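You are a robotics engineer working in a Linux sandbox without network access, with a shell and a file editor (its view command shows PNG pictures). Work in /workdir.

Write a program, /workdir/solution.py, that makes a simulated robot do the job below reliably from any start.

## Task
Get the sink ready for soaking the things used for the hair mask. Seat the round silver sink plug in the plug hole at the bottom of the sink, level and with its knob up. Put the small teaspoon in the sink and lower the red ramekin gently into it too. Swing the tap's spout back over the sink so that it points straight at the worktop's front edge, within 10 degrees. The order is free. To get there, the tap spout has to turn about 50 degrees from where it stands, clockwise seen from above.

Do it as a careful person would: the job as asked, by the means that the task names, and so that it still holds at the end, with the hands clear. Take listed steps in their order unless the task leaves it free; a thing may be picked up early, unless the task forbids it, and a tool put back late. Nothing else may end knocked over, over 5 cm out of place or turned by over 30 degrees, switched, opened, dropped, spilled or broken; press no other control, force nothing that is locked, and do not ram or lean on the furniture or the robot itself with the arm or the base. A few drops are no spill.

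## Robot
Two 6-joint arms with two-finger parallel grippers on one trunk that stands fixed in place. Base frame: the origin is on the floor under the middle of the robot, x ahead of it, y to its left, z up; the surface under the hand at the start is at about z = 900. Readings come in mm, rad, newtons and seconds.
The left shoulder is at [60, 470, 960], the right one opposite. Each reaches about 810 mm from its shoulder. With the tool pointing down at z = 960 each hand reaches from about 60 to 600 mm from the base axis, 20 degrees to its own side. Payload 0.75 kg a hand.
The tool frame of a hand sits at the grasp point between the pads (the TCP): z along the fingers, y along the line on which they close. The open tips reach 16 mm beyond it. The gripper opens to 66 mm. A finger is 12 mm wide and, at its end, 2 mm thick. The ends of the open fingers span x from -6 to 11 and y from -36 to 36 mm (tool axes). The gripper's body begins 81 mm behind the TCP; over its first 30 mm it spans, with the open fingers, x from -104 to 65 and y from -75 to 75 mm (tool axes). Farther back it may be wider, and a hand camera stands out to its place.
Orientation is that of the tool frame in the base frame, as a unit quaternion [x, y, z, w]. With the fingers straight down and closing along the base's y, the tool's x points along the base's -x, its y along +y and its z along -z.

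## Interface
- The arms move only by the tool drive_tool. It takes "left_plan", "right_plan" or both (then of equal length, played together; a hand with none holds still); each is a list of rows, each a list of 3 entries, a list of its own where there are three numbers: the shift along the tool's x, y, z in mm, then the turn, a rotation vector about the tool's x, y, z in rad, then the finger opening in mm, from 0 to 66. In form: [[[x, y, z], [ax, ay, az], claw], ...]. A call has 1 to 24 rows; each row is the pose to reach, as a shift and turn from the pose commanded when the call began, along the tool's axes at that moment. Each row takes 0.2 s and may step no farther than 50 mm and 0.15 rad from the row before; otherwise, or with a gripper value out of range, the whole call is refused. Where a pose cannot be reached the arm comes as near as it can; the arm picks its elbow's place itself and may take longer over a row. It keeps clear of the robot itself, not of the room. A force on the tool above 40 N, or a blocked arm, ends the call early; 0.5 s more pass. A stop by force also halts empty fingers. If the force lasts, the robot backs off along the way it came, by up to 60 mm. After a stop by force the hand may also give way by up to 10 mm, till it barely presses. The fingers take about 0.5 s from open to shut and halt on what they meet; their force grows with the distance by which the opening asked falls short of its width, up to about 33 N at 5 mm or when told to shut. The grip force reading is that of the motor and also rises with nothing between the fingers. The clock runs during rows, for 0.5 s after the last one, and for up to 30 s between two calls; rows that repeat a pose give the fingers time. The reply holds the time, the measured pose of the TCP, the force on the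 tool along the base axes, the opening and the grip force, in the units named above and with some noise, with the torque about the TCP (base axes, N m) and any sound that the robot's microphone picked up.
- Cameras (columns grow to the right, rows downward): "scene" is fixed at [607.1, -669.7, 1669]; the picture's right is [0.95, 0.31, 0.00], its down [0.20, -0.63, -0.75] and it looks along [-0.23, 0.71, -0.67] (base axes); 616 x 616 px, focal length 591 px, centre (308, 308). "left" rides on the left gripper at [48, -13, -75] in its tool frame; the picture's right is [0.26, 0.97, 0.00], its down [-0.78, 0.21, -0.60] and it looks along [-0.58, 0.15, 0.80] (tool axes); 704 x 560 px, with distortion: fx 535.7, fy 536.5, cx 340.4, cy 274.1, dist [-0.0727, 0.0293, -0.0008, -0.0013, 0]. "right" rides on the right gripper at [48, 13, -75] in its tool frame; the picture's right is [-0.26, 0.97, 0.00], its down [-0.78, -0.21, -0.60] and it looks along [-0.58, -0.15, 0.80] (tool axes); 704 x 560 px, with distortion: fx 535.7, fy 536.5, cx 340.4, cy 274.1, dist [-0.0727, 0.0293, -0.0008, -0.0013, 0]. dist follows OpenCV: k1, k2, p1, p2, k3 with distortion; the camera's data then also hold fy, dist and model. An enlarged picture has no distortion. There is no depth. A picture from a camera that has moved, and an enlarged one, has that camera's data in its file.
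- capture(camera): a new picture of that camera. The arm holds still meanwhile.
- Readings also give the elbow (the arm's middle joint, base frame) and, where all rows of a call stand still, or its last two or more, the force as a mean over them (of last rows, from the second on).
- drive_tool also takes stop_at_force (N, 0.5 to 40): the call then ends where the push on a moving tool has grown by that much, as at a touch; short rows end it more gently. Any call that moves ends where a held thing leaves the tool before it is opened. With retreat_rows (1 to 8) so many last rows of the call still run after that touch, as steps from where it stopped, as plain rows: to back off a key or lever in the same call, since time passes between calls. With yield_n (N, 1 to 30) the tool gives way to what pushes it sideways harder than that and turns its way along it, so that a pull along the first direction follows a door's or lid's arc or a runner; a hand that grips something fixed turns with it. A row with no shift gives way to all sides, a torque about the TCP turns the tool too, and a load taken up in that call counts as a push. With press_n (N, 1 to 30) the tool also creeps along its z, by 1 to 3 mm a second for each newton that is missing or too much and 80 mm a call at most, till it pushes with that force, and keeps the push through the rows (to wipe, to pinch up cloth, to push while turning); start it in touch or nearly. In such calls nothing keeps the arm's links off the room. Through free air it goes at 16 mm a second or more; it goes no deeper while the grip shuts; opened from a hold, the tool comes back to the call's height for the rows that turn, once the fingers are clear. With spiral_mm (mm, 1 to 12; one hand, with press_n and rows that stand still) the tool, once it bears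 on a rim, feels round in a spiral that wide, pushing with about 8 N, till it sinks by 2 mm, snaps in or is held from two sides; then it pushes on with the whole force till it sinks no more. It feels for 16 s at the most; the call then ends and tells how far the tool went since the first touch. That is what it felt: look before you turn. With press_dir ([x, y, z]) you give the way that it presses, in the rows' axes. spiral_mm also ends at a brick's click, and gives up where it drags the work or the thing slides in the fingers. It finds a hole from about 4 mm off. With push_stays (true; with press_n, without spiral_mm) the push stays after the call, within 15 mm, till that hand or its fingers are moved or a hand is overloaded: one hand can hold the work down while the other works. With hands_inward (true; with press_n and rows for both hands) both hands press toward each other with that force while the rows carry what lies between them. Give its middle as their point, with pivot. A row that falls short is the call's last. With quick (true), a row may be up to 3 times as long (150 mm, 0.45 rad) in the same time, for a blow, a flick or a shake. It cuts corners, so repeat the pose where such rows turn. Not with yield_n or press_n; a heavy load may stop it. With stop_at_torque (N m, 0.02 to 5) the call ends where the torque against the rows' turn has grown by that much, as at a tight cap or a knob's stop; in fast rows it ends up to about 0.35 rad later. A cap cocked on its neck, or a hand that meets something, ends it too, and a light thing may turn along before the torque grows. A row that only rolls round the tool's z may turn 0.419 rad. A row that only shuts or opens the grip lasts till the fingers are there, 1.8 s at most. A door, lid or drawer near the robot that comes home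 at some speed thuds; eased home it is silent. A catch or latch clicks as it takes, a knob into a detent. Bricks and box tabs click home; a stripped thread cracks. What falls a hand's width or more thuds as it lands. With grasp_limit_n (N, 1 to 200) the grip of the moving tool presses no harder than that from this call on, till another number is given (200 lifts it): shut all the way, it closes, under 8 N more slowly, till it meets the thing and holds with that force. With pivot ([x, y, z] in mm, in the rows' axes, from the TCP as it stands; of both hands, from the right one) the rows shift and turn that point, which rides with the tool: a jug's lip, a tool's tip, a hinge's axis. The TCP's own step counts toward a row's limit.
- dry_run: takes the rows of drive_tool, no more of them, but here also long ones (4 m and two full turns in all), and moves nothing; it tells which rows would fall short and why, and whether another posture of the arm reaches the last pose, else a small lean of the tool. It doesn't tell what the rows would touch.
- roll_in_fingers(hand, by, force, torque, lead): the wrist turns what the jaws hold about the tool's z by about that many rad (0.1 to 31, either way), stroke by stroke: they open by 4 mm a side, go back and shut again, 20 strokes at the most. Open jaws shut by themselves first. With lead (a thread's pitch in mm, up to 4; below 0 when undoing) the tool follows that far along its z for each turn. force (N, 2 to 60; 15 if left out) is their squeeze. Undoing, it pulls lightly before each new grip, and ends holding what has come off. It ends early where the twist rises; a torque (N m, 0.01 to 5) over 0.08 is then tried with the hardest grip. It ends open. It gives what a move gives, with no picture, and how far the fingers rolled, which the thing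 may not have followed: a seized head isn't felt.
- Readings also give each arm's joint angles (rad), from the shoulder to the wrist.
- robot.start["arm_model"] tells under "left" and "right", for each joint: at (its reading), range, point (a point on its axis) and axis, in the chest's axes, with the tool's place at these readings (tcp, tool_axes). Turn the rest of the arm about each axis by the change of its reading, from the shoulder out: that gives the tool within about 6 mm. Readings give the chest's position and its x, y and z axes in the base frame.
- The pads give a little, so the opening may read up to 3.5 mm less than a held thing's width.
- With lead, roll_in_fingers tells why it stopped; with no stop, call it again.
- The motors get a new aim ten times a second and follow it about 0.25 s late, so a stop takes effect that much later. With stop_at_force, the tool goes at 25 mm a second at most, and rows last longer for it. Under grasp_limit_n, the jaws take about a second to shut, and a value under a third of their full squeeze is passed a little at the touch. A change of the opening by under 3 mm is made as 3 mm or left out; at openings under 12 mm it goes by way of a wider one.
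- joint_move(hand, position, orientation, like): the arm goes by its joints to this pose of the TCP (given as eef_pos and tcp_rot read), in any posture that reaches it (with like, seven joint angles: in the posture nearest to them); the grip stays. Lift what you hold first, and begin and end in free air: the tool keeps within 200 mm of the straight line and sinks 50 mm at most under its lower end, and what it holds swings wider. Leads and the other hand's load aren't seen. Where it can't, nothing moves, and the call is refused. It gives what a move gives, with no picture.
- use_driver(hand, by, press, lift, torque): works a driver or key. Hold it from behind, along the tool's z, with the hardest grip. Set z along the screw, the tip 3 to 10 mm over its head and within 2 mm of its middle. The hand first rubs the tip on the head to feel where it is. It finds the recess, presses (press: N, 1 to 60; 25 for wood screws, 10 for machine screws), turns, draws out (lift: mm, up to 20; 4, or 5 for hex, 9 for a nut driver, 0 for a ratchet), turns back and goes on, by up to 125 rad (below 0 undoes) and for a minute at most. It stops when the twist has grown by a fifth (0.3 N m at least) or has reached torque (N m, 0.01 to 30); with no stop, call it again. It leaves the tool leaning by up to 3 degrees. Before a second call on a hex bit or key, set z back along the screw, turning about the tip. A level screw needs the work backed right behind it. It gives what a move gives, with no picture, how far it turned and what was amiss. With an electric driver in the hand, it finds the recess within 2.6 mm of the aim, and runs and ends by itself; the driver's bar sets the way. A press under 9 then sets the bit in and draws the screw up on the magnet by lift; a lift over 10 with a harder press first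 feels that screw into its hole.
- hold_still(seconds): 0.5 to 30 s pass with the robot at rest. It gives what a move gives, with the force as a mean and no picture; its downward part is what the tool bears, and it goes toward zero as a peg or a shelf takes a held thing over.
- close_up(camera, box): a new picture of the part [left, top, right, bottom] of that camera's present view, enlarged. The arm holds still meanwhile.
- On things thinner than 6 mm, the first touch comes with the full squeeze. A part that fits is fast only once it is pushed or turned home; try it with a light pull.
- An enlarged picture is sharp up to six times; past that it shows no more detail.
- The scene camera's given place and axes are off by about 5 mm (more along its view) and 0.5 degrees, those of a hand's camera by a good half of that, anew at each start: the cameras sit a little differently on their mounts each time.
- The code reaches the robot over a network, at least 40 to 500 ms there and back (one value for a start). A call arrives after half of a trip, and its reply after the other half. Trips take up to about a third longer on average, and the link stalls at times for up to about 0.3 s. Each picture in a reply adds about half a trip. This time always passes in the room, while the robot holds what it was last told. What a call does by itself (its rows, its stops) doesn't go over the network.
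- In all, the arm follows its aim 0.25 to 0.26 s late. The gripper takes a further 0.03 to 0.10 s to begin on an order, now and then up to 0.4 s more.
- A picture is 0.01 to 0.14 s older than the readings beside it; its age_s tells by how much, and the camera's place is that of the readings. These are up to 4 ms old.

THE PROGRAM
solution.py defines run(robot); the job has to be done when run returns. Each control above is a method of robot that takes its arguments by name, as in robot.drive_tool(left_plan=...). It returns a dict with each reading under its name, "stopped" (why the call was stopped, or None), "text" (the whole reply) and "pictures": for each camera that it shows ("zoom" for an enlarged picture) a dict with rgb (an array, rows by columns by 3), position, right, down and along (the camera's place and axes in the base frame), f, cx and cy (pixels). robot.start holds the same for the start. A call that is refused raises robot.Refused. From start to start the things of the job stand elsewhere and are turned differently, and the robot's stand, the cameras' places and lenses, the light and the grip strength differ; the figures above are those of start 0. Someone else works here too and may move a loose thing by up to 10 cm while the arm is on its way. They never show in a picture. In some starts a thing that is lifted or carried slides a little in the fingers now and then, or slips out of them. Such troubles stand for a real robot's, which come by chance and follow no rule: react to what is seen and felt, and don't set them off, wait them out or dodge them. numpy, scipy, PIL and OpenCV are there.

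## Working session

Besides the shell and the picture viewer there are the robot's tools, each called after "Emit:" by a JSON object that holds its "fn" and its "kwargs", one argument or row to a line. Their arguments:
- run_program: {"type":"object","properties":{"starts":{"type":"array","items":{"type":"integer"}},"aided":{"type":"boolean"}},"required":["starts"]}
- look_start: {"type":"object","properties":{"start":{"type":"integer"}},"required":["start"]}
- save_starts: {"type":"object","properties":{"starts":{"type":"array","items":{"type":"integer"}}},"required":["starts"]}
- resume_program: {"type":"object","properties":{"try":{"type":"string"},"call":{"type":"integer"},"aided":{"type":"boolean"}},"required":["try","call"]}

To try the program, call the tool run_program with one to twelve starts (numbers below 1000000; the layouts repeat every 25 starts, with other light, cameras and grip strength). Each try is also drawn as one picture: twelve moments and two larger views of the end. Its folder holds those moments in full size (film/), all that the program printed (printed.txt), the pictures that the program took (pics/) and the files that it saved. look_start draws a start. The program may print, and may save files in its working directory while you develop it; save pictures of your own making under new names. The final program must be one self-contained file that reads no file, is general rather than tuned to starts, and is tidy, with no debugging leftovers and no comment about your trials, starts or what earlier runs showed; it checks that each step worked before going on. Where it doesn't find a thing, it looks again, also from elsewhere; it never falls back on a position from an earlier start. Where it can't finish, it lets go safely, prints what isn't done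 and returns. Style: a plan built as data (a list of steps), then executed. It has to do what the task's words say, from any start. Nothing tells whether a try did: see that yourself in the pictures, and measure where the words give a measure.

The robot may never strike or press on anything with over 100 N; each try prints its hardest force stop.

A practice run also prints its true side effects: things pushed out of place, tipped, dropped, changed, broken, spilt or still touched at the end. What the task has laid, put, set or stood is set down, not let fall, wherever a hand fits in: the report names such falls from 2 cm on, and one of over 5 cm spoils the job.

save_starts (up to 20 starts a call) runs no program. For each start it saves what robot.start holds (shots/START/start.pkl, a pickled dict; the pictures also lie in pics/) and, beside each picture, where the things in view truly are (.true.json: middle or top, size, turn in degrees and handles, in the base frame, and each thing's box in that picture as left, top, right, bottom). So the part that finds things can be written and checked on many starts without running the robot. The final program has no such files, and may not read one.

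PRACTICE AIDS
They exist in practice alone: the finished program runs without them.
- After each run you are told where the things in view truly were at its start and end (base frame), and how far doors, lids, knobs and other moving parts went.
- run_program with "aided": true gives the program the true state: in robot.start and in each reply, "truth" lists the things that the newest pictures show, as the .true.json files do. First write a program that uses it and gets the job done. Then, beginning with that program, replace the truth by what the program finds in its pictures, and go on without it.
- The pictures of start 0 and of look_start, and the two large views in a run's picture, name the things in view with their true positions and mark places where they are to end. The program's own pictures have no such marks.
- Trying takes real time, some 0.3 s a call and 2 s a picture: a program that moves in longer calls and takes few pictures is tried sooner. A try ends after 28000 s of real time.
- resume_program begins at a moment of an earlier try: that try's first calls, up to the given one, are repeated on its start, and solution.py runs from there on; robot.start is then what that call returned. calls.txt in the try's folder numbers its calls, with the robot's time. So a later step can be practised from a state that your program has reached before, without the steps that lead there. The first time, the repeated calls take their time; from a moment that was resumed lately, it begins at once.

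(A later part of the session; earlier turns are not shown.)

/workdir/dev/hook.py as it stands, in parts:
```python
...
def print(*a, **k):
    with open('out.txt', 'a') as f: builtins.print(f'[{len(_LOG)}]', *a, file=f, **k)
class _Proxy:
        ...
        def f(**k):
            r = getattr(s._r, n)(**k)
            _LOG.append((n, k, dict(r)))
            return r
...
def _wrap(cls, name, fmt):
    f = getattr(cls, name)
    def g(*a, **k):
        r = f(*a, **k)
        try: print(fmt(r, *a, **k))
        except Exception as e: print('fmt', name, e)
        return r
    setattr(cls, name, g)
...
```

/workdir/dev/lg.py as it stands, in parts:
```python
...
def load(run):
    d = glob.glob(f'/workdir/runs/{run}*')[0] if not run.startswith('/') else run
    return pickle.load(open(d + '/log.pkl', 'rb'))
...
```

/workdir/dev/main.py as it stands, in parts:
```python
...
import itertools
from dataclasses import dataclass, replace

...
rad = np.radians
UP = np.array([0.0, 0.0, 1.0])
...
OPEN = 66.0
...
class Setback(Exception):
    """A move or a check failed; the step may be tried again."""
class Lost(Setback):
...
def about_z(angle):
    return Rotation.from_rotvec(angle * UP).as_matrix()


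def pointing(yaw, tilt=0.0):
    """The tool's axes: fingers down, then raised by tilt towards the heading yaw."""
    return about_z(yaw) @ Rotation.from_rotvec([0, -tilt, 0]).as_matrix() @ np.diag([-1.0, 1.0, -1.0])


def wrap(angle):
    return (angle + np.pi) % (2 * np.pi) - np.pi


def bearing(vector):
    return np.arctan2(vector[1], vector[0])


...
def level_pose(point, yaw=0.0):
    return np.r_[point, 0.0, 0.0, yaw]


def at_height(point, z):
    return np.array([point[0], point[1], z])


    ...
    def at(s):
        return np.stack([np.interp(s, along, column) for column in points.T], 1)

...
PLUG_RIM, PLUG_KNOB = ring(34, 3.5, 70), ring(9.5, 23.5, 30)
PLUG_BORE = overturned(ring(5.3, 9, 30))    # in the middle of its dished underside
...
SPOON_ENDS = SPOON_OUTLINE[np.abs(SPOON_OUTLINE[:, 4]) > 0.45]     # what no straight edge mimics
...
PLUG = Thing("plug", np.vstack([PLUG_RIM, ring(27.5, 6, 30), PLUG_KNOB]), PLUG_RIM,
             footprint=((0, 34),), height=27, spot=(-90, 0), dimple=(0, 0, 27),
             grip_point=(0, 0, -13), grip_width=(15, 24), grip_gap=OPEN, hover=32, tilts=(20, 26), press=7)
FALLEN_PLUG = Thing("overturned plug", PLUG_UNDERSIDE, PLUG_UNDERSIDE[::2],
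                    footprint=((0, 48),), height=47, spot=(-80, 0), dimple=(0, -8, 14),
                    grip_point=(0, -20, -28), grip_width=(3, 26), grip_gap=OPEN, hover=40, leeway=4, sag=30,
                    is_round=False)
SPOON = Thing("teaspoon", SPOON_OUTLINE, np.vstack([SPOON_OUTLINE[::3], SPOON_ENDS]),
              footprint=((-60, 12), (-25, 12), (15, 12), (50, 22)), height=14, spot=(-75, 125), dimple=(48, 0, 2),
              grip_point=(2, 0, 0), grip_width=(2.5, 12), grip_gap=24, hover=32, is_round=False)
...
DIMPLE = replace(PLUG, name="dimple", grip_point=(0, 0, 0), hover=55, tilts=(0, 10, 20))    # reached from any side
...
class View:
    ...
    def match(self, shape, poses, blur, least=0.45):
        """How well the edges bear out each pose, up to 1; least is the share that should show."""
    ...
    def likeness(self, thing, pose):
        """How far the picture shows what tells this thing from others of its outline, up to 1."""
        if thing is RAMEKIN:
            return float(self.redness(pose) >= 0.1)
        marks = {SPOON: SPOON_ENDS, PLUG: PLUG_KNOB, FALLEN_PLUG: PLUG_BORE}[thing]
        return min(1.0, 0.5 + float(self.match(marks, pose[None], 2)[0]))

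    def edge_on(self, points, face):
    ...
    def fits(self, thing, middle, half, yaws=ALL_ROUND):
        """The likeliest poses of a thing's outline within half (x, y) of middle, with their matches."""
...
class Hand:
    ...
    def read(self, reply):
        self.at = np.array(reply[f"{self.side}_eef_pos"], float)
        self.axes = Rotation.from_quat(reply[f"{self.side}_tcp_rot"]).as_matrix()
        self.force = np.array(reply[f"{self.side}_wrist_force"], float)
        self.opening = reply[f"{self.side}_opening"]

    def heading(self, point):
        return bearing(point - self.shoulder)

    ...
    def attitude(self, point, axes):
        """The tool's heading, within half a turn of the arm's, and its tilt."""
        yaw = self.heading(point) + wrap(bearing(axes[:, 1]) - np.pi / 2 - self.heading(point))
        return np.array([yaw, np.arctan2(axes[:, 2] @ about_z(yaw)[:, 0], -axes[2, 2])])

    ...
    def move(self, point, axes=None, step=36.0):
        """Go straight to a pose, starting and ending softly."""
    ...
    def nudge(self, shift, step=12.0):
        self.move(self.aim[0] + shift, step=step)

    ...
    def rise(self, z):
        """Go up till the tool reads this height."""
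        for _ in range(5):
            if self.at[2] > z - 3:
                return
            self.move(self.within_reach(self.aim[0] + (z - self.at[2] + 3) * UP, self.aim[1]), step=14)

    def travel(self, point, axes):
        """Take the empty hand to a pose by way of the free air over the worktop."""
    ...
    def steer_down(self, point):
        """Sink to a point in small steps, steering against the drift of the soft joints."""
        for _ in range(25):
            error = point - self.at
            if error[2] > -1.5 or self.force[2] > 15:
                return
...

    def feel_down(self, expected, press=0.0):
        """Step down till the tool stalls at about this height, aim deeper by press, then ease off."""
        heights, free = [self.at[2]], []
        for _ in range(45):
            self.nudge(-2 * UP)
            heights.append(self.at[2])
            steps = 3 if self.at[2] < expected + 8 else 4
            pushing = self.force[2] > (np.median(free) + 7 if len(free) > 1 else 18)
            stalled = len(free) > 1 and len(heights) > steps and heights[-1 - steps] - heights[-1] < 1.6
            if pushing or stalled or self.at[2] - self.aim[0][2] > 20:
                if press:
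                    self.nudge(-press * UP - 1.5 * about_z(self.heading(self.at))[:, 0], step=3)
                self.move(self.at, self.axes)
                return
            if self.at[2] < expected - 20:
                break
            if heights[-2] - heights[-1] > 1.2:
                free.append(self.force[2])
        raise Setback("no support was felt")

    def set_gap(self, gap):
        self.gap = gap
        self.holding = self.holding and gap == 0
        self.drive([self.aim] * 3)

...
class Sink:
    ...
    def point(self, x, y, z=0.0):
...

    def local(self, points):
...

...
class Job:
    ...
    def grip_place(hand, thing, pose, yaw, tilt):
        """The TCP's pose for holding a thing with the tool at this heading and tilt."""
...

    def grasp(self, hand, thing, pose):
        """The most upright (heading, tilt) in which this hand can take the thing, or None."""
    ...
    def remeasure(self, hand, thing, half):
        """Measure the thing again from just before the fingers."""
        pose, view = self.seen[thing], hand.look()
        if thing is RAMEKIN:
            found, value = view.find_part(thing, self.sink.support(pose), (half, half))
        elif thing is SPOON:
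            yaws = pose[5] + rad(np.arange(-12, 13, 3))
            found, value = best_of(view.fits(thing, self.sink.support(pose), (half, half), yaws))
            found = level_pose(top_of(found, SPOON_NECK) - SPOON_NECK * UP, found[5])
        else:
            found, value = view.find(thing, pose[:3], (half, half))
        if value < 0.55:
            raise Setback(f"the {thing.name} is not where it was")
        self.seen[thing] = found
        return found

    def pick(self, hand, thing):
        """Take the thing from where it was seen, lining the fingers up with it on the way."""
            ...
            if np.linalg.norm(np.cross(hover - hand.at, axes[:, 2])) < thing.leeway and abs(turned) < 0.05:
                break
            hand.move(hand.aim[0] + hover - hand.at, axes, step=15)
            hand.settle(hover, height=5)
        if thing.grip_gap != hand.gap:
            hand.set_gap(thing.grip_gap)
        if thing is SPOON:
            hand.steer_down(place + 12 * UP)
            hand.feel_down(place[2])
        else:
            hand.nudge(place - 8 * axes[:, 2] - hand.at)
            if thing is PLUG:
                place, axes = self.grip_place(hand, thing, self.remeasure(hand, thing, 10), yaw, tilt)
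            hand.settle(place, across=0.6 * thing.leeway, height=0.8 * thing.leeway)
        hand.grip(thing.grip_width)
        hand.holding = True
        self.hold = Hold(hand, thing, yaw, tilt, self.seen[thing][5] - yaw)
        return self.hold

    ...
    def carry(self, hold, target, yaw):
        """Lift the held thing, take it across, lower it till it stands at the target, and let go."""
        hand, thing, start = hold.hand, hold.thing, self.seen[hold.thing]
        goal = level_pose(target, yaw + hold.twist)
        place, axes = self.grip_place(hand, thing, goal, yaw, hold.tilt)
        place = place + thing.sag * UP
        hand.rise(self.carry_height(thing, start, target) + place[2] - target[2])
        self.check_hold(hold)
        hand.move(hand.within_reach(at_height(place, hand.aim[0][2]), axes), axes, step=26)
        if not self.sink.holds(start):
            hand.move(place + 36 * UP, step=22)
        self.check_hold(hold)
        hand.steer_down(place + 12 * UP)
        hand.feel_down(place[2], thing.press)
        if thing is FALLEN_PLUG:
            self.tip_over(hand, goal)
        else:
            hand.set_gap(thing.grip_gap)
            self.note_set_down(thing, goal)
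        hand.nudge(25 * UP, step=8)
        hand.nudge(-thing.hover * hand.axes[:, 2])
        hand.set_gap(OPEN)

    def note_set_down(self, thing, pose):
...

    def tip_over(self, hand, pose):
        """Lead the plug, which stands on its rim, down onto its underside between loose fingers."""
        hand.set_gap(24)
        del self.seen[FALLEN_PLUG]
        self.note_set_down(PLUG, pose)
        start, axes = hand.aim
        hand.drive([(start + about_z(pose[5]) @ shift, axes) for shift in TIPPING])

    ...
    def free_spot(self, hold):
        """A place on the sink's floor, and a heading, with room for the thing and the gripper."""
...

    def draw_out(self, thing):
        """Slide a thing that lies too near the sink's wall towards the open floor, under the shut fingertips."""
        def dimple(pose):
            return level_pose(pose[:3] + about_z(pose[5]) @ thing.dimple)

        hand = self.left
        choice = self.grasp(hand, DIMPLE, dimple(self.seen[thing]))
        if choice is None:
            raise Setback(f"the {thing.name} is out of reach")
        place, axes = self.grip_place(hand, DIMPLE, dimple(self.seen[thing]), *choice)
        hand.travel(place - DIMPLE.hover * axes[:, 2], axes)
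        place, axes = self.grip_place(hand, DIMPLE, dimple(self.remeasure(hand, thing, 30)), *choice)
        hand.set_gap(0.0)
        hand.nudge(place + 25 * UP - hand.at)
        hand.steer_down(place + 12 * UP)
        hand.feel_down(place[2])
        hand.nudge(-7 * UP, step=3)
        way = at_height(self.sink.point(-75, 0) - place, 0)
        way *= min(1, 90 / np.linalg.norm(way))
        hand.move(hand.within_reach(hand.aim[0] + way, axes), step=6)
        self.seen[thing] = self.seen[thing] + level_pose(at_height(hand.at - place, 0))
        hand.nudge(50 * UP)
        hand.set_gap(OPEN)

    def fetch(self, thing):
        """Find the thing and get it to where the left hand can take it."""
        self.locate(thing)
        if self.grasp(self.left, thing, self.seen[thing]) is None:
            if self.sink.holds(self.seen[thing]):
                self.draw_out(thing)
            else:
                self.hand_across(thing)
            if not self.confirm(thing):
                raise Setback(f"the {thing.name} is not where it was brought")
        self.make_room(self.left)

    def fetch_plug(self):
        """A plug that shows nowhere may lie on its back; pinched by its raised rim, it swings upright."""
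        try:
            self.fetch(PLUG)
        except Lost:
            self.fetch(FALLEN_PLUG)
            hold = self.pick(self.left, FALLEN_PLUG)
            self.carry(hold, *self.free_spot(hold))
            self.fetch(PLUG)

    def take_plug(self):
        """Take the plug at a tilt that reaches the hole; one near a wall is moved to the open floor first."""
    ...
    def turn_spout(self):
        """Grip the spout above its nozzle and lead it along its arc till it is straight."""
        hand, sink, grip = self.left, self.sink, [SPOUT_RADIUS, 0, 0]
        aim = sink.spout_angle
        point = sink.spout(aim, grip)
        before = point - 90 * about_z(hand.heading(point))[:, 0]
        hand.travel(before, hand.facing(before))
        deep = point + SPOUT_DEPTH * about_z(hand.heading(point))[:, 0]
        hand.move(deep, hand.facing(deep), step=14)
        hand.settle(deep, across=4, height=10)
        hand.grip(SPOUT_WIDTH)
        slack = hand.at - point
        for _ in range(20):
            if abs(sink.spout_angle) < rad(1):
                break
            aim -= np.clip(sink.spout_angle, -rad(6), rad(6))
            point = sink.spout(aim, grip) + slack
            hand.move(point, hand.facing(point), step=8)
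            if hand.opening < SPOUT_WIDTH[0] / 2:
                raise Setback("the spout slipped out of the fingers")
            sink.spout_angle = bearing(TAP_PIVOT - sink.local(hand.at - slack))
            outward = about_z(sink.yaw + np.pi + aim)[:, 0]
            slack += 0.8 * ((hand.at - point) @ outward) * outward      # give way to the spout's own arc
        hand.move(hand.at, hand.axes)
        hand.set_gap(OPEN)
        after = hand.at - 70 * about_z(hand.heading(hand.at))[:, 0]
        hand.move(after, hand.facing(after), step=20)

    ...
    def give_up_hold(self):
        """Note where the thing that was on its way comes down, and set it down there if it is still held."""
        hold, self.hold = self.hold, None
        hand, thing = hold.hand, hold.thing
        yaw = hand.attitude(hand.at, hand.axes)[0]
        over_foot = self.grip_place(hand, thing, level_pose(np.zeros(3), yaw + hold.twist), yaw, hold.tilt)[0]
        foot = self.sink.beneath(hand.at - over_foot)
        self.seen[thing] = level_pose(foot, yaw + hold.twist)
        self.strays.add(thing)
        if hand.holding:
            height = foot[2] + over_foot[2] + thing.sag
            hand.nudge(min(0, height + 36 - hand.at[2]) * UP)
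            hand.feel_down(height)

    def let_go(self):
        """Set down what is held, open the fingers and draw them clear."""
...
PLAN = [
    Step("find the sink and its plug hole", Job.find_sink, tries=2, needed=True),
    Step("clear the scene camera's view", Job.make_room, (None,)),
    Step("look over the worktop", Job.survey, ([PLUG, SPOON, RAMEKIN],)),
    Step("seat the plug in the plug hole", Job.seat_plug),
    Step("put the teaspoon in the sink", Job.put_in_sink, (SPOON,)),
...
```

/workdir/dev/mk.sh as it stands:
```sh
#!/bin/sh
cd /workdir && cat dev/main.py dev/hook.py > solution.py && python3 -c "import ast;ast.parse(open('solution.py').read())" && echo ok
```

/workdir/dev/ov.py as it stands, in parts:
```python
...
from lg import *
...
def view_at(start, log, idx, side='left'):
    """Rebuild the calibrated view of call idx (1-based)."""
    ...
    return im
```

```bash
cd /workdir && python3 dev/lg.py 031 pics 3 460 20 53 55 57 59 66 183 201 203; python3 dev/lg.py 031 25 62 | cut -c1-120;  python3 dev/lg.py 031 184 201 | cut -c1-120
```

```text
25 l 4 d [-12.2  -9.3 -27.3] g 66 | at [414.9 219.3 779.9] y32 t29 F [ 6 -2  6] op 66.0 
26 l 2 d [-3.8 -0.7 -7.4] g 66 | at [410.8 218.3 772.9] y32 t29 F [ 5 -1  5] op 66.0 
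27 l 3 d [0. 0. 0.] g 0 | at [412.6 215.5 778. ] y32 t29 F [ 0  2 13] op 17.2 
28 l 6 d [-0.9  0.4 55.7] g 0 | at [404.7 222.1 809.7] y32 t29 F [ 12  -5 -10] op 6.0 
29 l 3 d [-0.4  0.1 24. ] g 0 | at [403.  223.5 833.2] y32 t29 F [  7  -3 -11] op 6.0 
30 l 8 d [ 56.  126.1  -1. ] g 0 | at [458.3 344.1 847.4] y32 t29 F [-20   2   0] op 6.0 
31 l 1 d [-3.   3.2 -4.2] g 0 | at [458.8 347.3 845.9] y32 t29 F [ 6 -2  4] op 6.0 
32 l 1 d [-3.3  1.3 -4.1] g 0 | at [455.6 348.5 840.4] y32 t29 F [ 7 -2  3] op 6.0 
33 l 1 d [-1.4  0.6 -4.1] g 0 | at [453.6 349.5 837.4] y32 t29 F [ 7 -2  4] op 6.0 
34 l 1 d [-0.1 -0.  -4. ] g 0 | at [454.2 350.2 835.3] y32 t29 F [5 0 4] op 6.0 
35 l 1 d [-0.5 -0.4 -4. ] g 0 | at [453.8 350.5 831.4] y32 t29 F [ 5 -1  5] op 6.0 
36 l 1 d [-0.3 -0.6 -4. ] g 0 | at [454.1 350.4 827.6] y32 t29 F [ 5 -1  5] op 6.0 
37 l 1 d [-0.4 -0.6 -4. ] g 0 | at [453.2 350.6 823.9] y32 t29 F [6 0 5] op 6.0 
38 l 1 d [ 0.1 -0.7 -4. ] g 0 | at [453.1 350.4 818.3] y32 t29 F [0 1 5] op 6.0 
39 l 1 d [ 0.1 -0.6 -4. ] g 0 | at [452.8 350.  814.5] y32 t29 F [-2  2  4] op 6.0 
40 l 1 d [ 0.3 -0.3 -3.8] g 0 | at [453.3 348.5 811. ] y32 t29 F [2 1 5] op 6.0 
41 l 1 d [ 0.1 -0.  -2. ] g 0 | at [453.2 348.  809.1] y32 t29 F [3 1 5] op 6.0 
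42 l 1 d [ 0.1 -0.  -2. ] g 0 | at [453.2 347.9 806.6] y32 t29 F [2 0 4] op 6.0 
43 l 1 d [ 0.1 -0.  -2. ] g 0 | at [453.  347.8 805.1] y32 t29 F [2 1 6] op 6.0 
44 l 1 d [ 0.1 -0.  -2. ] g 0 | at [452.4 347.8 802.2] y32 t29 F [-3  1  4] op 6.0 
45 l 1 d [ 0.1 -0.  -2. ] g 0 | at [452.6 347.8 800.5] y32 t29 F [-3  0  4] op 6.0 
46 l 1 d [ 0.1 -0.  -2. ] g 0 | at [453.2 347.6 798.9] y32 t29 F [4 0 4] op 6.0 
47 l 1 d [ 0.1 -0.  -2. ] g 0 | at [453.2 347.6 796.7] y32 t29 F [0 1 4] op 6.0 
48 l 1 d [ 0.1 -0.  -2. ] g 0 | at [453.2 347.6 794.6] y32 t29 F [1 0 4] op 6.0 
49 l 1 d [ 0.1 -0.  -2. ] g 0 | at [453.  347.7 792.9] y32 t29 F [2 0 6] op 6.0 
50 l 1 d [ 0.1 -0.  -2. ] g 0 | at [453.1 347.7 792.9] y32 t29 F [-1  1 10] op 6.0 
51 l 1 d [ 0.1 -0.  -2. ] g 0 | at [453.2 347.6 792.8] y32 t29 F [ 5  1 11] op 6.0 
52 l 1 d [ 9.4 -4.4 21.2] g 0 | at [456.  346.  798.6] y32 t29 F [-11   2  -3] op 6.0 
53 capture {'camera': 'left'}
54 capture {'camera': 'scene'}
55 close_up {'camera': 'scene', 'box': [120, 377, 215, 472]}
56 l 3 d [0. 0. 0.] g 24 | at [456.1 345.8 799.3] y32 t29 F [-6  1  0] op 23.8 
57 l 11 d [ 29.6 -46.2 -26.5] g 24 | at [488.9 299.2 780.7] y32 t28 F [-19   5   5] op 23.8 
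58 capture {'camera': 'left'}
59 close_up {'camera': 'scene', 'box': [141, 368, 234, 461]}
60 l 5 d [-0.   0.3 25. ] g 24 | at [484.4 299.5 788.2] y32 t29 F [ 3  0 -8] op 23.8 
61 l 6 d [16.7 11.2 34.6] g 24 | at [497.9 308.5 821.6] y32 t30 F [-5  0 -9] op 23.8 
62 l 3 d [0. 0. 0.] g 66 | at [499.6 308.8 824.2] y32 t30 F [ 1 -1 -6] op 65.6 
184 l 3 d [0. 0. 0.] g 0 | at [466.8 386.1 830.9] y-11 t8 F [ 4 -1  5] op 0.0 
185 l 6 d [-18.   -0.7 -43.5] g 0 | at [451.4 385.9 789.4] y-12 t7 F [5 0 6] op 0.0 
186 l 1 d [-2.4  0.2 -4.1] g 0 | at [448.6 386.  785.3] y-12 t7 F [5 0 6] op 0.0 
187 l 1 d [-0.8  0.2 -4. ] g 0 | at [447.7 385.9 781.2] y-12 t7 F [5 0 5] op 0.0 
188 l 1 d [-0.2  0.2 -4. ] g 0 | at [446.9 385.7 777.1] y-12 t8 F [5 0 5] op 0.0 
189 l 1 d [ 0.2  0.4 -1.9] g 0 | at [446.5 386.4 775.5] y-12 t8 F [3 0 6] op 0.0 
190 l 1 d [ 0.1 -0.  -2. ] g 0 | at [446.7 386.  773.3] y-12 t8 F [ 4 -2  4] op 0.0 
191 l 1 d [ 0.1 -0.  -2. ] g 0 | at [446.7 386.1 771. ] y-12 t8 F [3 0 5] op 0.0 
192 l 1 d [ 0.1 -0.  -2. ] g 0 | at [446.7 386.2 768.4] y-12 t8 F [ 4 -1  6] op 0.0 
193 l 1 d [ 0.1 -0.  -2. ] g 0 | at [446.  386.2 767.3] y-12 t8 F [-2  1  7] op 0.0 
194 l 1 d [ 0.1 -0.  -2. ] g 0 | at [446.8 386.3 767. ] y-11 t7 F [-2  1  9] op 0.0 
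195 l 1 d [ 0.1 -0.  -2. ] g 0 | at [446.8 386.5 766.7] y-11 t7 F [-5  1 10] op 0.0 
196 l 1 d [ 0.1 -0.1 -2. ] g 0 | at [448.4 386.8 765.3] y-11 t7 F [ 1  2 11] op 0.0 
197 l 2 d [13.2 -4.2 21.2] g 0 | at [449.3 383.9 766.4] y-11 t7 F [ 0  2 -7] op 0.0 
198 l 4 d [ 0.1 -0.1 -7. ] g 0 | at [453.4 383.  766.4] y-12 t6 F [-1  0 -1] op 0.0 
199 l 23 d [ 38.1 -81.5   3. ] g 0 | at [494.9 302.8 774.5] y-12 t5 F [-18   6   2] op 0.0 
200 l 7 d [ 0.   0.4 50. ] g 0 | at [488.  304.6 806.5] y-12 t7 F [-4  0 -9] op 0.0 
201 l 3 d [0. 0. 0.] g 66 | at [488.  304.7 806.8] y-12 t7 F [ 4 -2  1] op 66.0 Traceback (most recent call last):
  File "/workdir/dev/lg.py", line 18, in <module>
    im = np.ascontiguousarray(list(log[int(i) - 1][2]['pictures'].values())[0]['rgb']).copy()
                              ~~~~~~~~~~~~~~~~~~~~~~~~~~~~~~~~~~~~~~~~~~~~~^^^
IndexError: list index out of range
```

View /tmp/a.png

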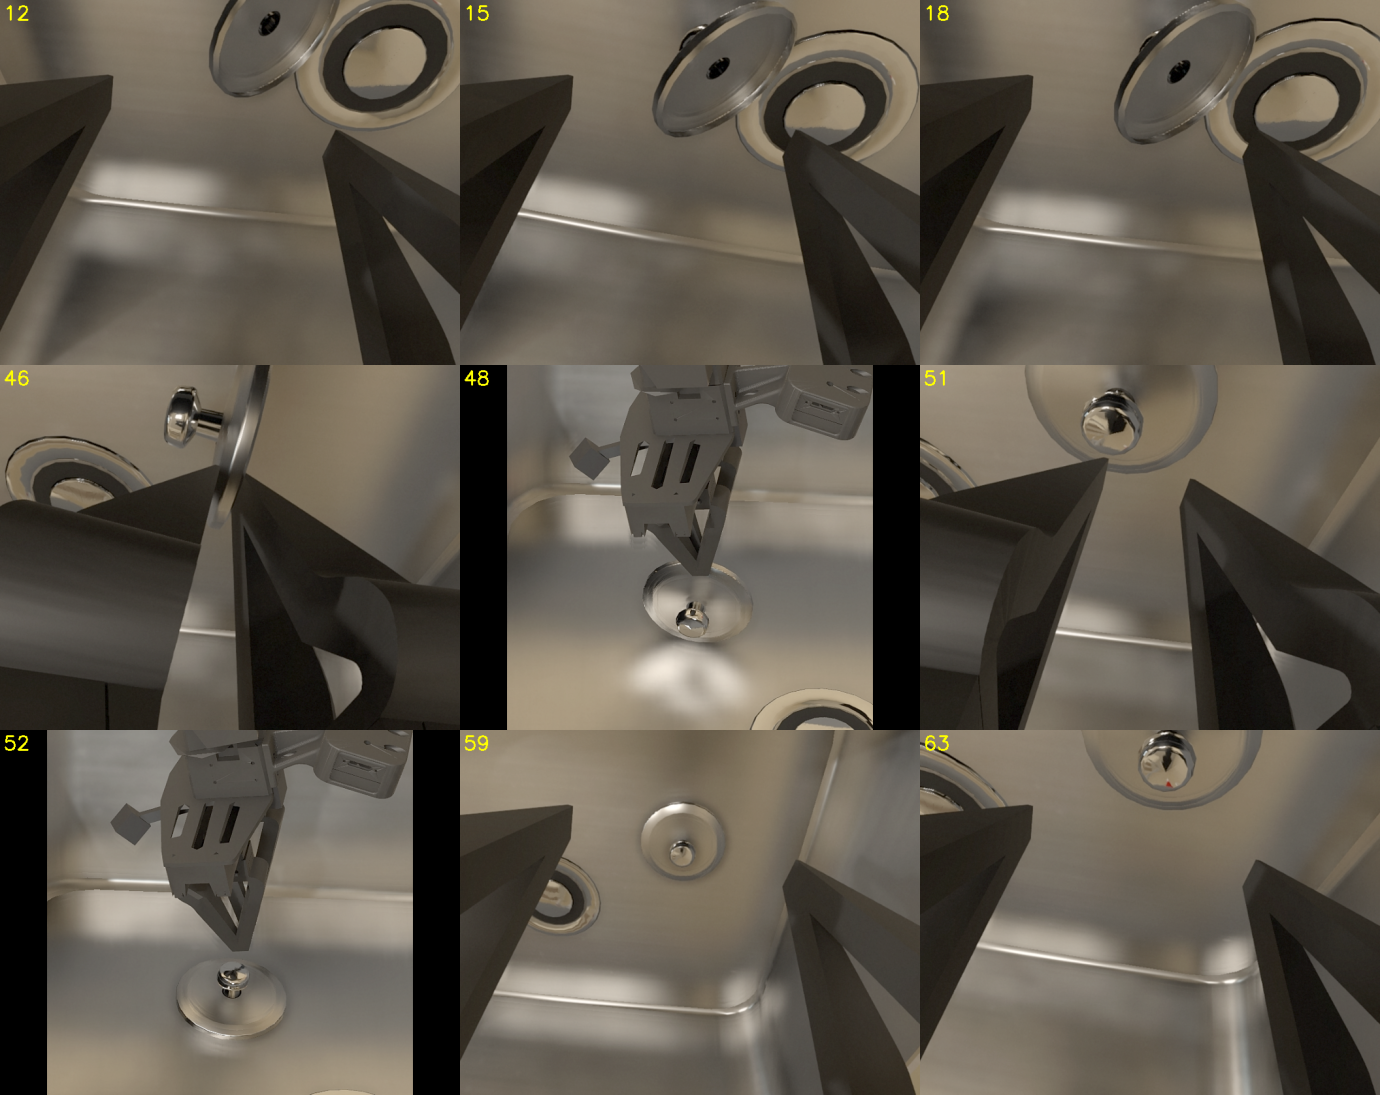

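```bash
cd /workdir && python3 dev/lg.py 031 pics 3 460 20 53 55 58 59 66 183 202 203
```

```text
(no output)
```

View /tmp/a.png

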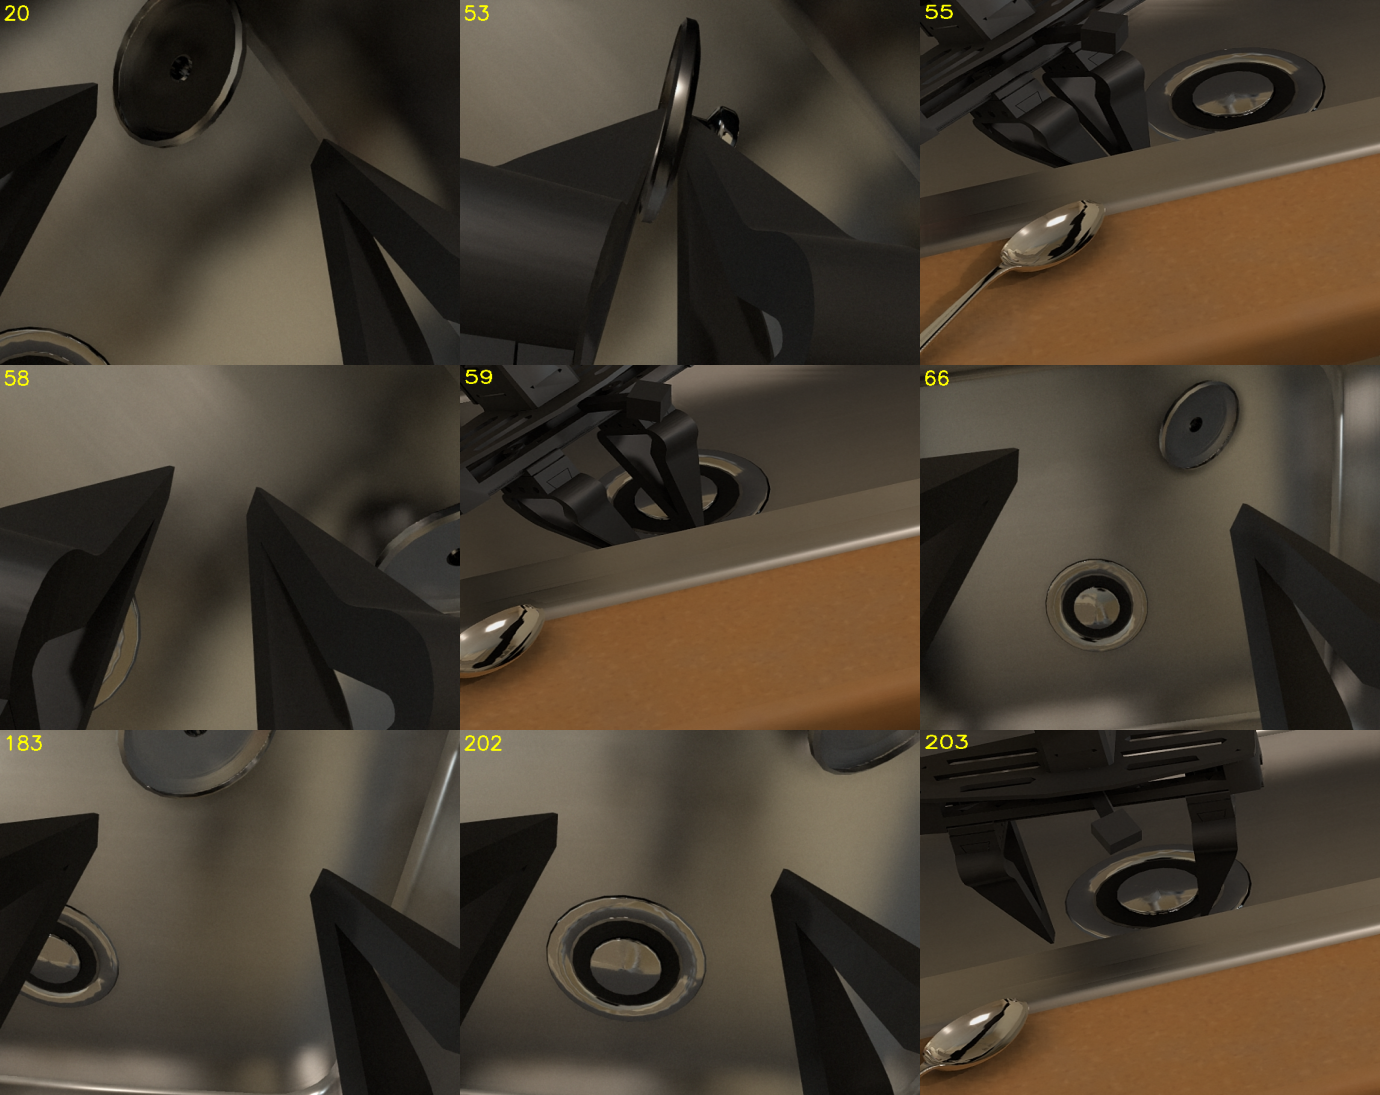

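```bash
cd /workdir && python3 - <<'E'
p='dev/main.py'; s=open(p).read()
def rep(a,b,n=1):
    global s
    assert s.count(a)==n,(a,s.count(a)); s=s.replace(a,b)
rep('''    def feel_down(self, expected, press=0.0):
        """Step down till the tool stalls at about this height, aim deeper by press, then ease off."""
''','''    def feel_down(self, expected):
        """Step down till the tool stalls at about this height."""
''')
rep('''                if press:
                    self.nudge(-press * UP - 1.5 * about_z(self.heading(self.at))[:, 0], step=3)
                self.move(self.at, self.axes)
                return
''','''                return
''')
rep('''    def set_gap(self, gap):''','''    def ease_off(self, press=0.0):
        """Take the strain out of the soft joints, after aiming deeper by press."""
        if press:
            self.nudge(-press * UP - 1.5 * about_z(self.heading(self.at))[:, 0], step=3)
        self.move(self.at, self.axes)

    def drag(self, way):
        """Go this way level, without letting the soft joints lift the fingertips off what they touch."""
        level, steps = self.at[2], int(np.linalg.norm(way) / 6) + 1
        for _ in range(steps):
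            self.nudge(way / steps - np.clip(self.at[2] - level, 0, 3) * UP)

    def set_gap(self, gap):''')
rep('''            hand.feel_down(place[2])
        else:
''','''            hand.feel_down(place[2])
            hand.ease_off()
        else:
''')
rep('''        hand.feel_down(place[2], thing.press)
        if thing is FALLEN_PLUG:
            self.tip_over(hand, goal)
        else:
''','''        hand.feel_down(place[2])
        if thing is FALLEN_PLUG:
            self.tip_over(hand, goal)
        else:
            hand.ease_off(thing.press)
''')
rep('''            hand.feel_down(height)
''','''            hand.feel_down(height)
            hand.ease_off()
''')
rep('''        hand.move(hand.at, hand.axes)
        hand.set_gap(OPEN)
''','''        hand.ease_off()
        hand.set_gap(OPEN)
''')
rep('''        hand.set_gap(24)
        del self.seen[FALLEN_PLUG]
        self.note_set_down(PLUG, pose)
''','''        hand.set_gap(14)
        del self.seen[FALLEN_PLUG]
        self.note_set_down(PLUG, pose)
        hand.nudge(-4 * UP)
        hand.set_gap(26)
''')
a=s.index('    def draw_out('); b=s.index('    def fetch(self')
s=s[:a]+'''    def draw_out(self, thing):
        """Slide a thing that lies too near the sink's wall towards the open floor, under the shut fingertips."""
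        hand, pose = self.left, self.seen[thing]
        inward = about_z(bearing(self.sink.point(-75, 0) - pose[:3]))[:, 0]
        dimple = about_z(pose[5]) @ thing.dimple
        if thing is FALLEN_PLUG:
            dimple -= 16 * inward       # pressed there, it rocks over till its slope faces the push
        choice = self.grasp(hand, DIMPLE, level_pose(pose[:3] + dimple))
        if choice is None:
            raise Setback(f"the {thing.name} is out of reach")
        place, axes = self.grip_place(hand, DIMPLE, level_pose(pose[:3] + dimple), *choice)
        hand.travel(place - DIMPLE.hover * axes[:, 2], axes)
        place = place + self.remeasure(hand, thing, 30)[:3] - pose[:3]
        above = place + (thing.height - dimple[2] + 8) * UP
        hand.set_gap(0.0)
        hand.nudge(above + 10 * UP - hand.at)
        hand.steer_down(above)
        hand.feel_down(place[2])
        hand.drag(80 * inward)
        self.seen[thing] = pose + level_pose(at_height(hand.at - place, 0))
        hand.nudge(65 * UP)
        hand.set_gap(OPEN)

'''+s[b:]
rep('''dimple=(0, -8, 14),''','''dimple=(0, 0, 12),''')
rep('''        elif thing is SPOON:
            yaws = pose[5]''','''        elif not thing.is_round:
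            yaws = pose[5]''')
rep('''        try:
            self.fetch(PLUG)
        except Lost:
            self.fetch(FALLEN_PLUG)
            hold = self.pick(self.left, FALLEN_PLUG)
            self.carry(hold, *self.free_spot(hold))
            self.fetch(PLUG)
''','''        if FALLEN_PLUG not in self.seen:
            with suppress(Lost):
                self.fetch(PLUG)
                return
        self.fetch(FALLEN_PLUG)
        hold = self.pick(self.left, FALLEN_PLUG)
        self.carry(hold, *self.free_spot(hold))
        self.fetch(PLUG)
''')
rep('from dataclasses import','from contextlib import suppress\nfrom dataclasses import')
open(p,'w').write(s)
E
(cat dev/main.py dev/hook.py dev/t_res.py dev/t_f2.py; echo "HOLE, AT = (573.82,276.43,728.43), [430, 220, 730]") > solution.py
cat > dev/t_drop4.py <<'E'

_carry = Job.carry
_done = set()
def _dropping(self, hold, target, yaw):
    hand, thing, start = hold.hand, hold.thing, self.seen[hold.thing]
    if thing is not PLUG or thing in _done: return _carry(self, hold, target, yaw)
    _done.add(thing)
    rng = np.random.default_rng(int(hand.at[0] * 1000))
    hand.rise(1010)
    p = self.sink.point(rng.uniform(-165, -70), rng.uniform(-110, 110), 260)
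    hand.move(p, pointing(hand.heading(p) + rng.uniform(-.5, .5), rad(20)))
    hand.move(p, pointing(hand.attitude(*hand.aim)[0], rad(rng.uniform(55, 65))))
    hand.set_gap(40.0)
    print('Error: DROP', self.sink.local(p).round())
    hand.set_gap(0.0); hand.holding = False
    raise Setback('dropped')
Job.carry = _dropping
_tp = Job.take_plug
def _take(self):
    if _done: return _tp(self)
    t = PLUG.tilts; object.__setattr__(PLUG, 'tilts', (-30, -20))
    try: return self.pick(self.left, PLUG)
    finally: object.__setattr__(PLUG, 'tilts', t)
Job.take_plug = _take
_wrap(Job, 'draw_out', lambda r, s, t: f'Error: drew {t.name} {s.sink.local(s.seen[t][:3]).round()}')
PLAN[:] = PLAN[:4] + PLAN[-1:]
E
```

```text
(no output)
```

Emit:
{"fn": "resume_program", "kwargs": {
  "try": "027_start21",
  "call": 36
}}

```text
start 21: the program ran to its end; ended at 243 s after 153 calls; force stops 0; side effects: none; picture: runs/032_start21/film.png
truly, at the start (base frame, mm): plug middle [272.0, 171.0, 913.0], turned 134.0 degrees; kitchen sink plug hole top [575.0, 278.0, 730.0], turned -90.0 degrees; teaspoon middle [275.0, 412.0, 907.0], turned -50.0 degrees; sink bowl middle [547.0, 278.0, 742.0], turned -90.0 degrees; ramekin middle [283.0, -31.0, 923.0], turned 13.0 degrees; tap spout middle [730.0, 218.0, 1172.0], turned to 50.0 degrees (shut 0.0, open 60.0); dish brush middle [420.0, 625.0, 920.0], turned 2.0 degrees; ramekin middle [550.0, -375.0, 923.0], turned -90.0 degrees; silicone spatula middle [518.0, -590.0, 906.0], turned -87.0 degrees; top left kitchen unit drawer middle [478.0, -372.0, 770.0], slid to 0.0 (shut 0.0, open 475.0); egg bowl middle [675.0, -490.0, 934.0], turned -90.0 degrees; egg middle [680.0, -469.0, 927.0], turned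 84.0 degrees; egg middle [680.0, -510.0, 928.0], turned -83.0 degrees
truly, at the end (base frame, mm): plug middle [571.0, 279.0, 744.0], turned 13.0 degrees; kitchen sink plug hole top [575.0, 278.0, 730.0], turned -90.0 degrees; teaspoon middle [275.0, 412.0, 907.0], turned -50.0 degrees; sink bowl middle [547.0, 278.0, 742.0], turned -90.0 degrees; ramekin middle [283.0, -31.0, 923.0], turned 13.0 degrees; tap spout middle [730.0, 218.0, 1172.0], turned to 50.0 degrees (shut 0.0, open 60.0); ramekin middle [550.0, -375.0, 923.0], turned -90.0 degrees; silicone spatula middle [518.0, -590.0, 906.0], turned -87.0 degrees; kitchen scale tare button middle [523.0, -281.0, 919.0], slid to -0.0 (shut 0.0, open 2.0); top left kitchen unit drawer middle [478.0, -372.0, 770.0], slid to 0.0 (shut 0.0, open 475.0); egg bowl middle [675.0, -490.0, 934.0], turned -90.0 degrees; egg middle [680.0, -469.0, 927.0], turned 84.0 degrees; egg middle [680.0, -510.0, 928.0], turned -83.0 degrees
truly, parts that move: tap spout turns from 0 (shut) to 60 (open) degrees: 50 at the start, 50 to 50 on the way, 50 at the end; top left kitchen unit drawer slides from 0 (shut) to 475 (open) mm: 0 at the start, 0 to 0 on the way, 0 at the end; tap lever turns from 0 (shut) to 40 (open) degrees: 0 at the start, 0 to 0 on the way, 0 at the end; kitchen scale tare button slides from 0 (shut) to 2 (open) mm: -0 at the start, -0 to -0 on the way, -0 at the end; right kitchen unit sink cupboard door turns from 0 (shut) to 94 (open) degrees: 0 at the start, 0 to 0 on the way, 0 at the end; left kitchen unit sink cupboard door turns from 0 (shut) to 94 (open) degrees: 0 at the start, 0 to 0 on the way, 0 at the end
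```

```bash
cd /workdir && cat runs/032_start21/out.txt | cut -c1-150 | head -40
```

```text
[10] confirm overturned plug [419.08 203.23 731.01  -0.01   0.01   0.59] 0.57
[20] survey []
[22] scan overturned plug [413.24 209.65 728.38  -0.     0.03   0.55] 0.64
[25] confirm overturned plug [418.49 202.52 732.93  -0.03   0.04   0.53] 0.66
[29] near overturned plug [411.87 197.54 729.33   0.     0.     0.55]
[31] near overturned plug [411.99 196.53 731.62   0.     0.     0.6 ]
[36] near overturned plug [411.52 196.33 730.67   0.     0.     0.59]
[40] gripped overturned plug left 16.4 turn 70 tilt -30
[40] spot [-120.  -55.    0.] 34
[65] touch -9.1 op 6.0
[68] before tip_over [449.9 245.  789.6] 6.0 [-14.    5.9   9.4]
[74] after tip_over [481.  200.6 754.3] 25.8 [-22.9   9.9   4.7]
[81] confirm plug [449.08 219.86 730.05   0.02   0.    -0.  ] 0.91
[85] near plug [440.29 211.35 728.64   0.04   0.02  -0.  ]
[88] near plug [440.9  210.37 728.63   0.03   0.02   0.  ]
[90] near plug [441.12 209.49 729.18   0.03   0.02   0.  ]
[94] gripped plug left 19.6 turn -89 tilt 20
[97] Setback while trying to plug: it slipped out of the fingers
[110] survey []
[112] scan plug [522.67 263.21 726.54   0.04   0.03   0.  ] 0.87
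[114] confirm plug [521.27 257.9  729.27   0.05   0.03  -0.  ] 0.88
[116] near plug [519.59 248.51 728.56   0.03   0.01   0.  ]
[118] near plug [520.24 248.19 728.66   0.03   0.01   0.  ]
[120] near plug [520.02 247.27 729.29   0.02  -0.     0.  ]
[123] gripped plug left 19.2 turn 1 tilt 20
[143] touch 2.7 op 19.2
[151] seat plug [-3.5  1.5  0. ] [571.79 283.5  729.52   0.03   0.01   0.  ]
[151] True
[153] cpu 28
```

```bash
cd /workdir && python3 dev/lg.py 032 90 99 | cut -c1-190; python3 - <<'E'
import sys; sys.path.insert(0,'/workdir/dev')
from ov import *
s,l=load('032'); print(l[96][2]['text'][:600])
for run,idx in (('032',(10,22,25,29)),('031',(10,14,176,179,205,209,159,163,165,171,174)),('028_start56',(53,64,67,51,57,59,69,71,73))):
  start,log=load(run)
  if 'arm_model' not in start: start['arm_model']=load('028_start56')[0]['arm_model']
  for i in idx:
    v,h=view_at(start,log,i,log[i-1][1]['camera'])
    d=h.axes@[-.5,0,1]; far=320 if i>14 and i not in (25,29,179,205,209) else 230
    p=v.eye+d*(far if i not in (14,29) else 140); pt=at_height(p,730 if p[2]<850 else 900)
    fs=v.fits(FALLEN_PLUG,pt,(90,90)); fs.sort(key=lambda f:-f[1])
    print(run,i,[(round(np.degrees(wrap(p[5]))),round(f,2),round(v.likeness(FALLEN_PLUG,p),2)) for p,f in fs[:5]])
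E
```

```text
90 capture {'camera': 'left'}
91 l 1 d [-0.2 -2.3 -6.4] g 66 | at [440.8 212.6 760.1] y-123 t20 F [-6  4  6] op 66.0 
92 l 1 d [ 1.1 -1.2  0.1] g 66 | at [440.9 212.1 758.3] y-123 t20 F [-13   8   5] op 66.0 
93 l 1 d [ 1.  -0.8  0.1] g 66 | at [441.8 211.1 758. ] y-123 t20 F [-13   7   5] op 66.0 
94 l 3 d [0. 0. 0.] g 0 | at [442.  210.6 758. ] y-123 t20 F [-11   7   4] op 19.6 
95 l 4 d [ 0.   0.2 35.3] g 0 | at [435.3 212.7 774.3] y-123 t20 F [-2  2 -9] op 19.6 
96 l 3 d [ 0.   0.1 19. ] g 0 | at [435.  212.6 794. ] y-123 t20 F [ -4   2 -10] op 19.6 
97 l 23 d [-27.8 149.   -2.8] g 0 | at [537.  256.6 805.3] y-47 t21 F [ 2 -1  0] op 0.0 stopped in row 16 (left hand): the held thing left the tool; the comma
98 l 3 d [0. 0. 0.] g 20 | at [536.9 256.6 805.2] y-47 t21 F [ 2 -1  0] op 20.0 
99 l 6 d [-11.4  13.3  46.8] g 20 | at [524.6 268.1 842. ] y-48 t20 F [17 -7 -6] op 20.0 
clock: 179.0
left_eef_pos: [537.0, 256.6, 805.3]
left_tcp_rot: [0.395, 0.9, -0.076, 0.166]
left_wrist_force: [2.4, -0.8, -0.1]
left_wrist_torque: [0.08, 0.05, -0.09]
left_opening: 0.0
left_gripper_force: 23.3
left_joint angles: [0.356, 0.604, 0.0, 1.616, 0.293, 0.616, -0.684]
left_elbow: [264.9, 393.0, 1173.2]
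right_eef_pos: [300.1, -470.0, 1158.0]
right_tcp_rot: [0.003, 1.0, 0.003, -0.004]
right_wrist_force: [-0.7, 0.5, 0.1]
right_wrist_torque: [-0.01, 0.0, -0.01]
right_opening: 66.0
right_gripper_force: 0.0
right_joint angles: [-0.003, -0.337, 0.0, 1.585, 0.007, 1.901, 0.002]
right_elbow: [1
032 10 [(31, 0.77, 0.74), (37, 0.77, 0.74), (33, 0.77, 0.74), (34, 0.77, 0.74), (-157, 0.65, 0.6)]
032 22 [(32, 0.78, 0.82), (32, 0.78, 0.82), (37, 0.78, 0.8), (36, 0.78, 0.81), (-154, 0.68, 0.53)]
032 25 [(30, 0.8, 0.83), (30, 0.8, 0.83), (38, 0.8, 0.83), (34, 0.79, 0.83), (-142, 0.64, 0.62)]
032 29 [(36, 0.75, 1.0), (36, 0.75, 0.99), (31, 0.74, 1.0), (31, 0.74, 1.0), (32, 0.74, 0.99)]
031 10 [(32, 0.82, 0.94), (33, 0.82, 0.94), (33, 0.82, 0.94), (35, 0.82, 0.94), (-149, 0.59, 0.31)]
031 14 [(34, 0.74, 0.95), (34, 0.74, 0.95), (32, 0.73, 0.95), (36, 0.73, 0.95), (38, 0.72, 0.92)]
031 176 [(-80, 0.64, 0.69), (-88, 0.63, 0.69), (-94, 0.62, 0.7), (-106, 0.61, 0.7), (-61, 0.58, 0.65)]
031 179 [(123, 0.8, 1.0), (123, 0.8, 1.0), (130, 0.77, 1.0), (134, 0.77, 1.0), (-61, 0.59, 0.68)]
031 205 [(-129, 0.65, 0.68), (-124, 0.64, 0.63), (-91, 0.64, 0.63), (-92, 0.64, 0.63), (-57, 0.63, 0.72)]
031 209 [(131, 0.86, 1.0), (122, 0.86, 1.0), (125, 0.86, 1.0), (131, 0.86, 1.0), (-56, 0.59, 1.0)]
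031 159 [(-142, 0.4, 0.57), (-153, 0.39, 0.58), (-150, 0.39, 0.57), (-40, 0.36, 0.5), (-65, 0.35, 0.64)]
031 163 [(96, 0.45, 1.0), (-98, 0.32, 0.55), (-100, 0.32, 0.54), (110, 0.31, 0.51), (112, 0.31, 0.51)]
031 165 [(-155, 0.52, 0.57), (-143, 0.51, 0.58), (-161, 0.51, 0.57), (-135, 0.5, 0.58), (-129, 0.5, 0.58)]
031 171 [(-120, 0.28, 0.51), (-122, 0.28, 0.51), (-110, 0.27, 0.5), (-111, 0.27, 0.5), (-16, 0.26, 0.5)]
031 174 [(-18, 0.36, 0.59), (-23, 0.35, 0.57), (-30, 0.35, 0.55), (-10, 0.34, 0.59), (-47, 0.32, 0.62)]
028_start56 53 [(178, 0.79, 1.0), (-150, 0.31, 0.7), (-20, 0.3, 0.59), (-33, 0.23, 0.82), (-40, 0.22, 0.78)]
028_start56 64 [(173, 0.84, 1.0), (165, 0.84, 1.0), (165, 0.83, 1.0), (173, 0.83, 1.0), (170, 0.83, 1.0)]
028_start56 67 [(166, 0.92, 1.0), (169, 0.92, 1.0), (163, 0.91, 1.0), (173, 0.91, 1.0), (176, 0.91, 1.0)]
028_start56 51 [(-86, 0.27, 0.48), (-93, 0.27, 0.47), (-80, 0.26, 0.49), (-96, 0.26, 0.47), (97, 0.25, 0.66)]
028_start56 57 [(-105, 0.54, 0.5), (-100, 0.53, 0.5), (-105, 0.53, 0.5), (-92, 0.52, 0.5), (-85, 0.51, 0.5)]
028_start56 59 [(113, 0.41, 0.61), (110, 0.38, 0.61), (97, 0.38, 0.63), (97, 0.38, 0.63), (141, 0.37, 0.82)]
028_start56 69 [(-141, 0.48, 0.62), (-135, 0.48, 0.55), (-152, 0.47, 0.55), (-126, 0.46, 0.56), (-163, 0.45, 0.59)]
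028_start56 71 [(-157, 0.53, 0.59), (-170, 0.53, 0.59), (-138, 0.53, 0.59), (-143, 0.52, 0.6), (-126, 0.52, 0.58)]
028_start56 73 [(106, 0.44, 0.86), (103, 0.44, 0.8), (112, 0.44, 0.83), (124, 0.41, 0.5), (-153, 0.29, 0.53)]
```

```bash
cd /workdir && python3 - <<'E'
p='dev/main.py'; s=open(p).read()
def rep(a,b,n=1):
    global s
    assert s.count(a)==n,(a,s.count(a)); s=s.replace(a,b)
rep('''        marks = {SPOON: SPOON_ENDS, PLUG: PLUG_KNOB, FALLEN_PLUG: PLUG_BORE}[thing]
        return min(1.0, 0.5 + float(self.match(marks, pose[None], 2)[0]))
''','''        marks, without = {SPOON: (SPOON_ENDS, 0.5), PLUG: (PLUG_KNOB, 0.5), FALLEN_PLUG: (PLUG_BORE, 0.7)}[thing]
        return min(1.0, without + float(self.match(marks, pose[None], 2)[0]))
''')
open(p,'w').write(s)
E
cat dev/main.py dev/hook.py dev/t_drop4.py > solution.py
cat > dev/sm2.sh <<'E'
#!/bin/sh
for d in /workdir/runs/$1_*; do echo "== $d"; grep -h "Setback\|Not done\|Error\|fmt\|seat plug\|gripped\|confirm\|spot" $d/out.txt | sed 's/Setback while trying to [^:]*:/SB/; s/\(seat plug \[[^]]*\]\).*/\1/; s/confirm \([a-z ]*\) \[ *\([0-9]*\)[.0-9]* *\([-0-9]*\).* \([-0-9.]*\) *\]/c \1 \2 \3 \4/; s/overturned plug/OP/; s/teaspoon/sp/; s/gripped/g/; s/ turn/ y/; s/ tilt/ t/; s/ left//; s/Error: //' | tr -s ' ' | cut -c1-110 | head -40 | tr '\n' ';'; echo; done
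E
```

```text
(no output)
```

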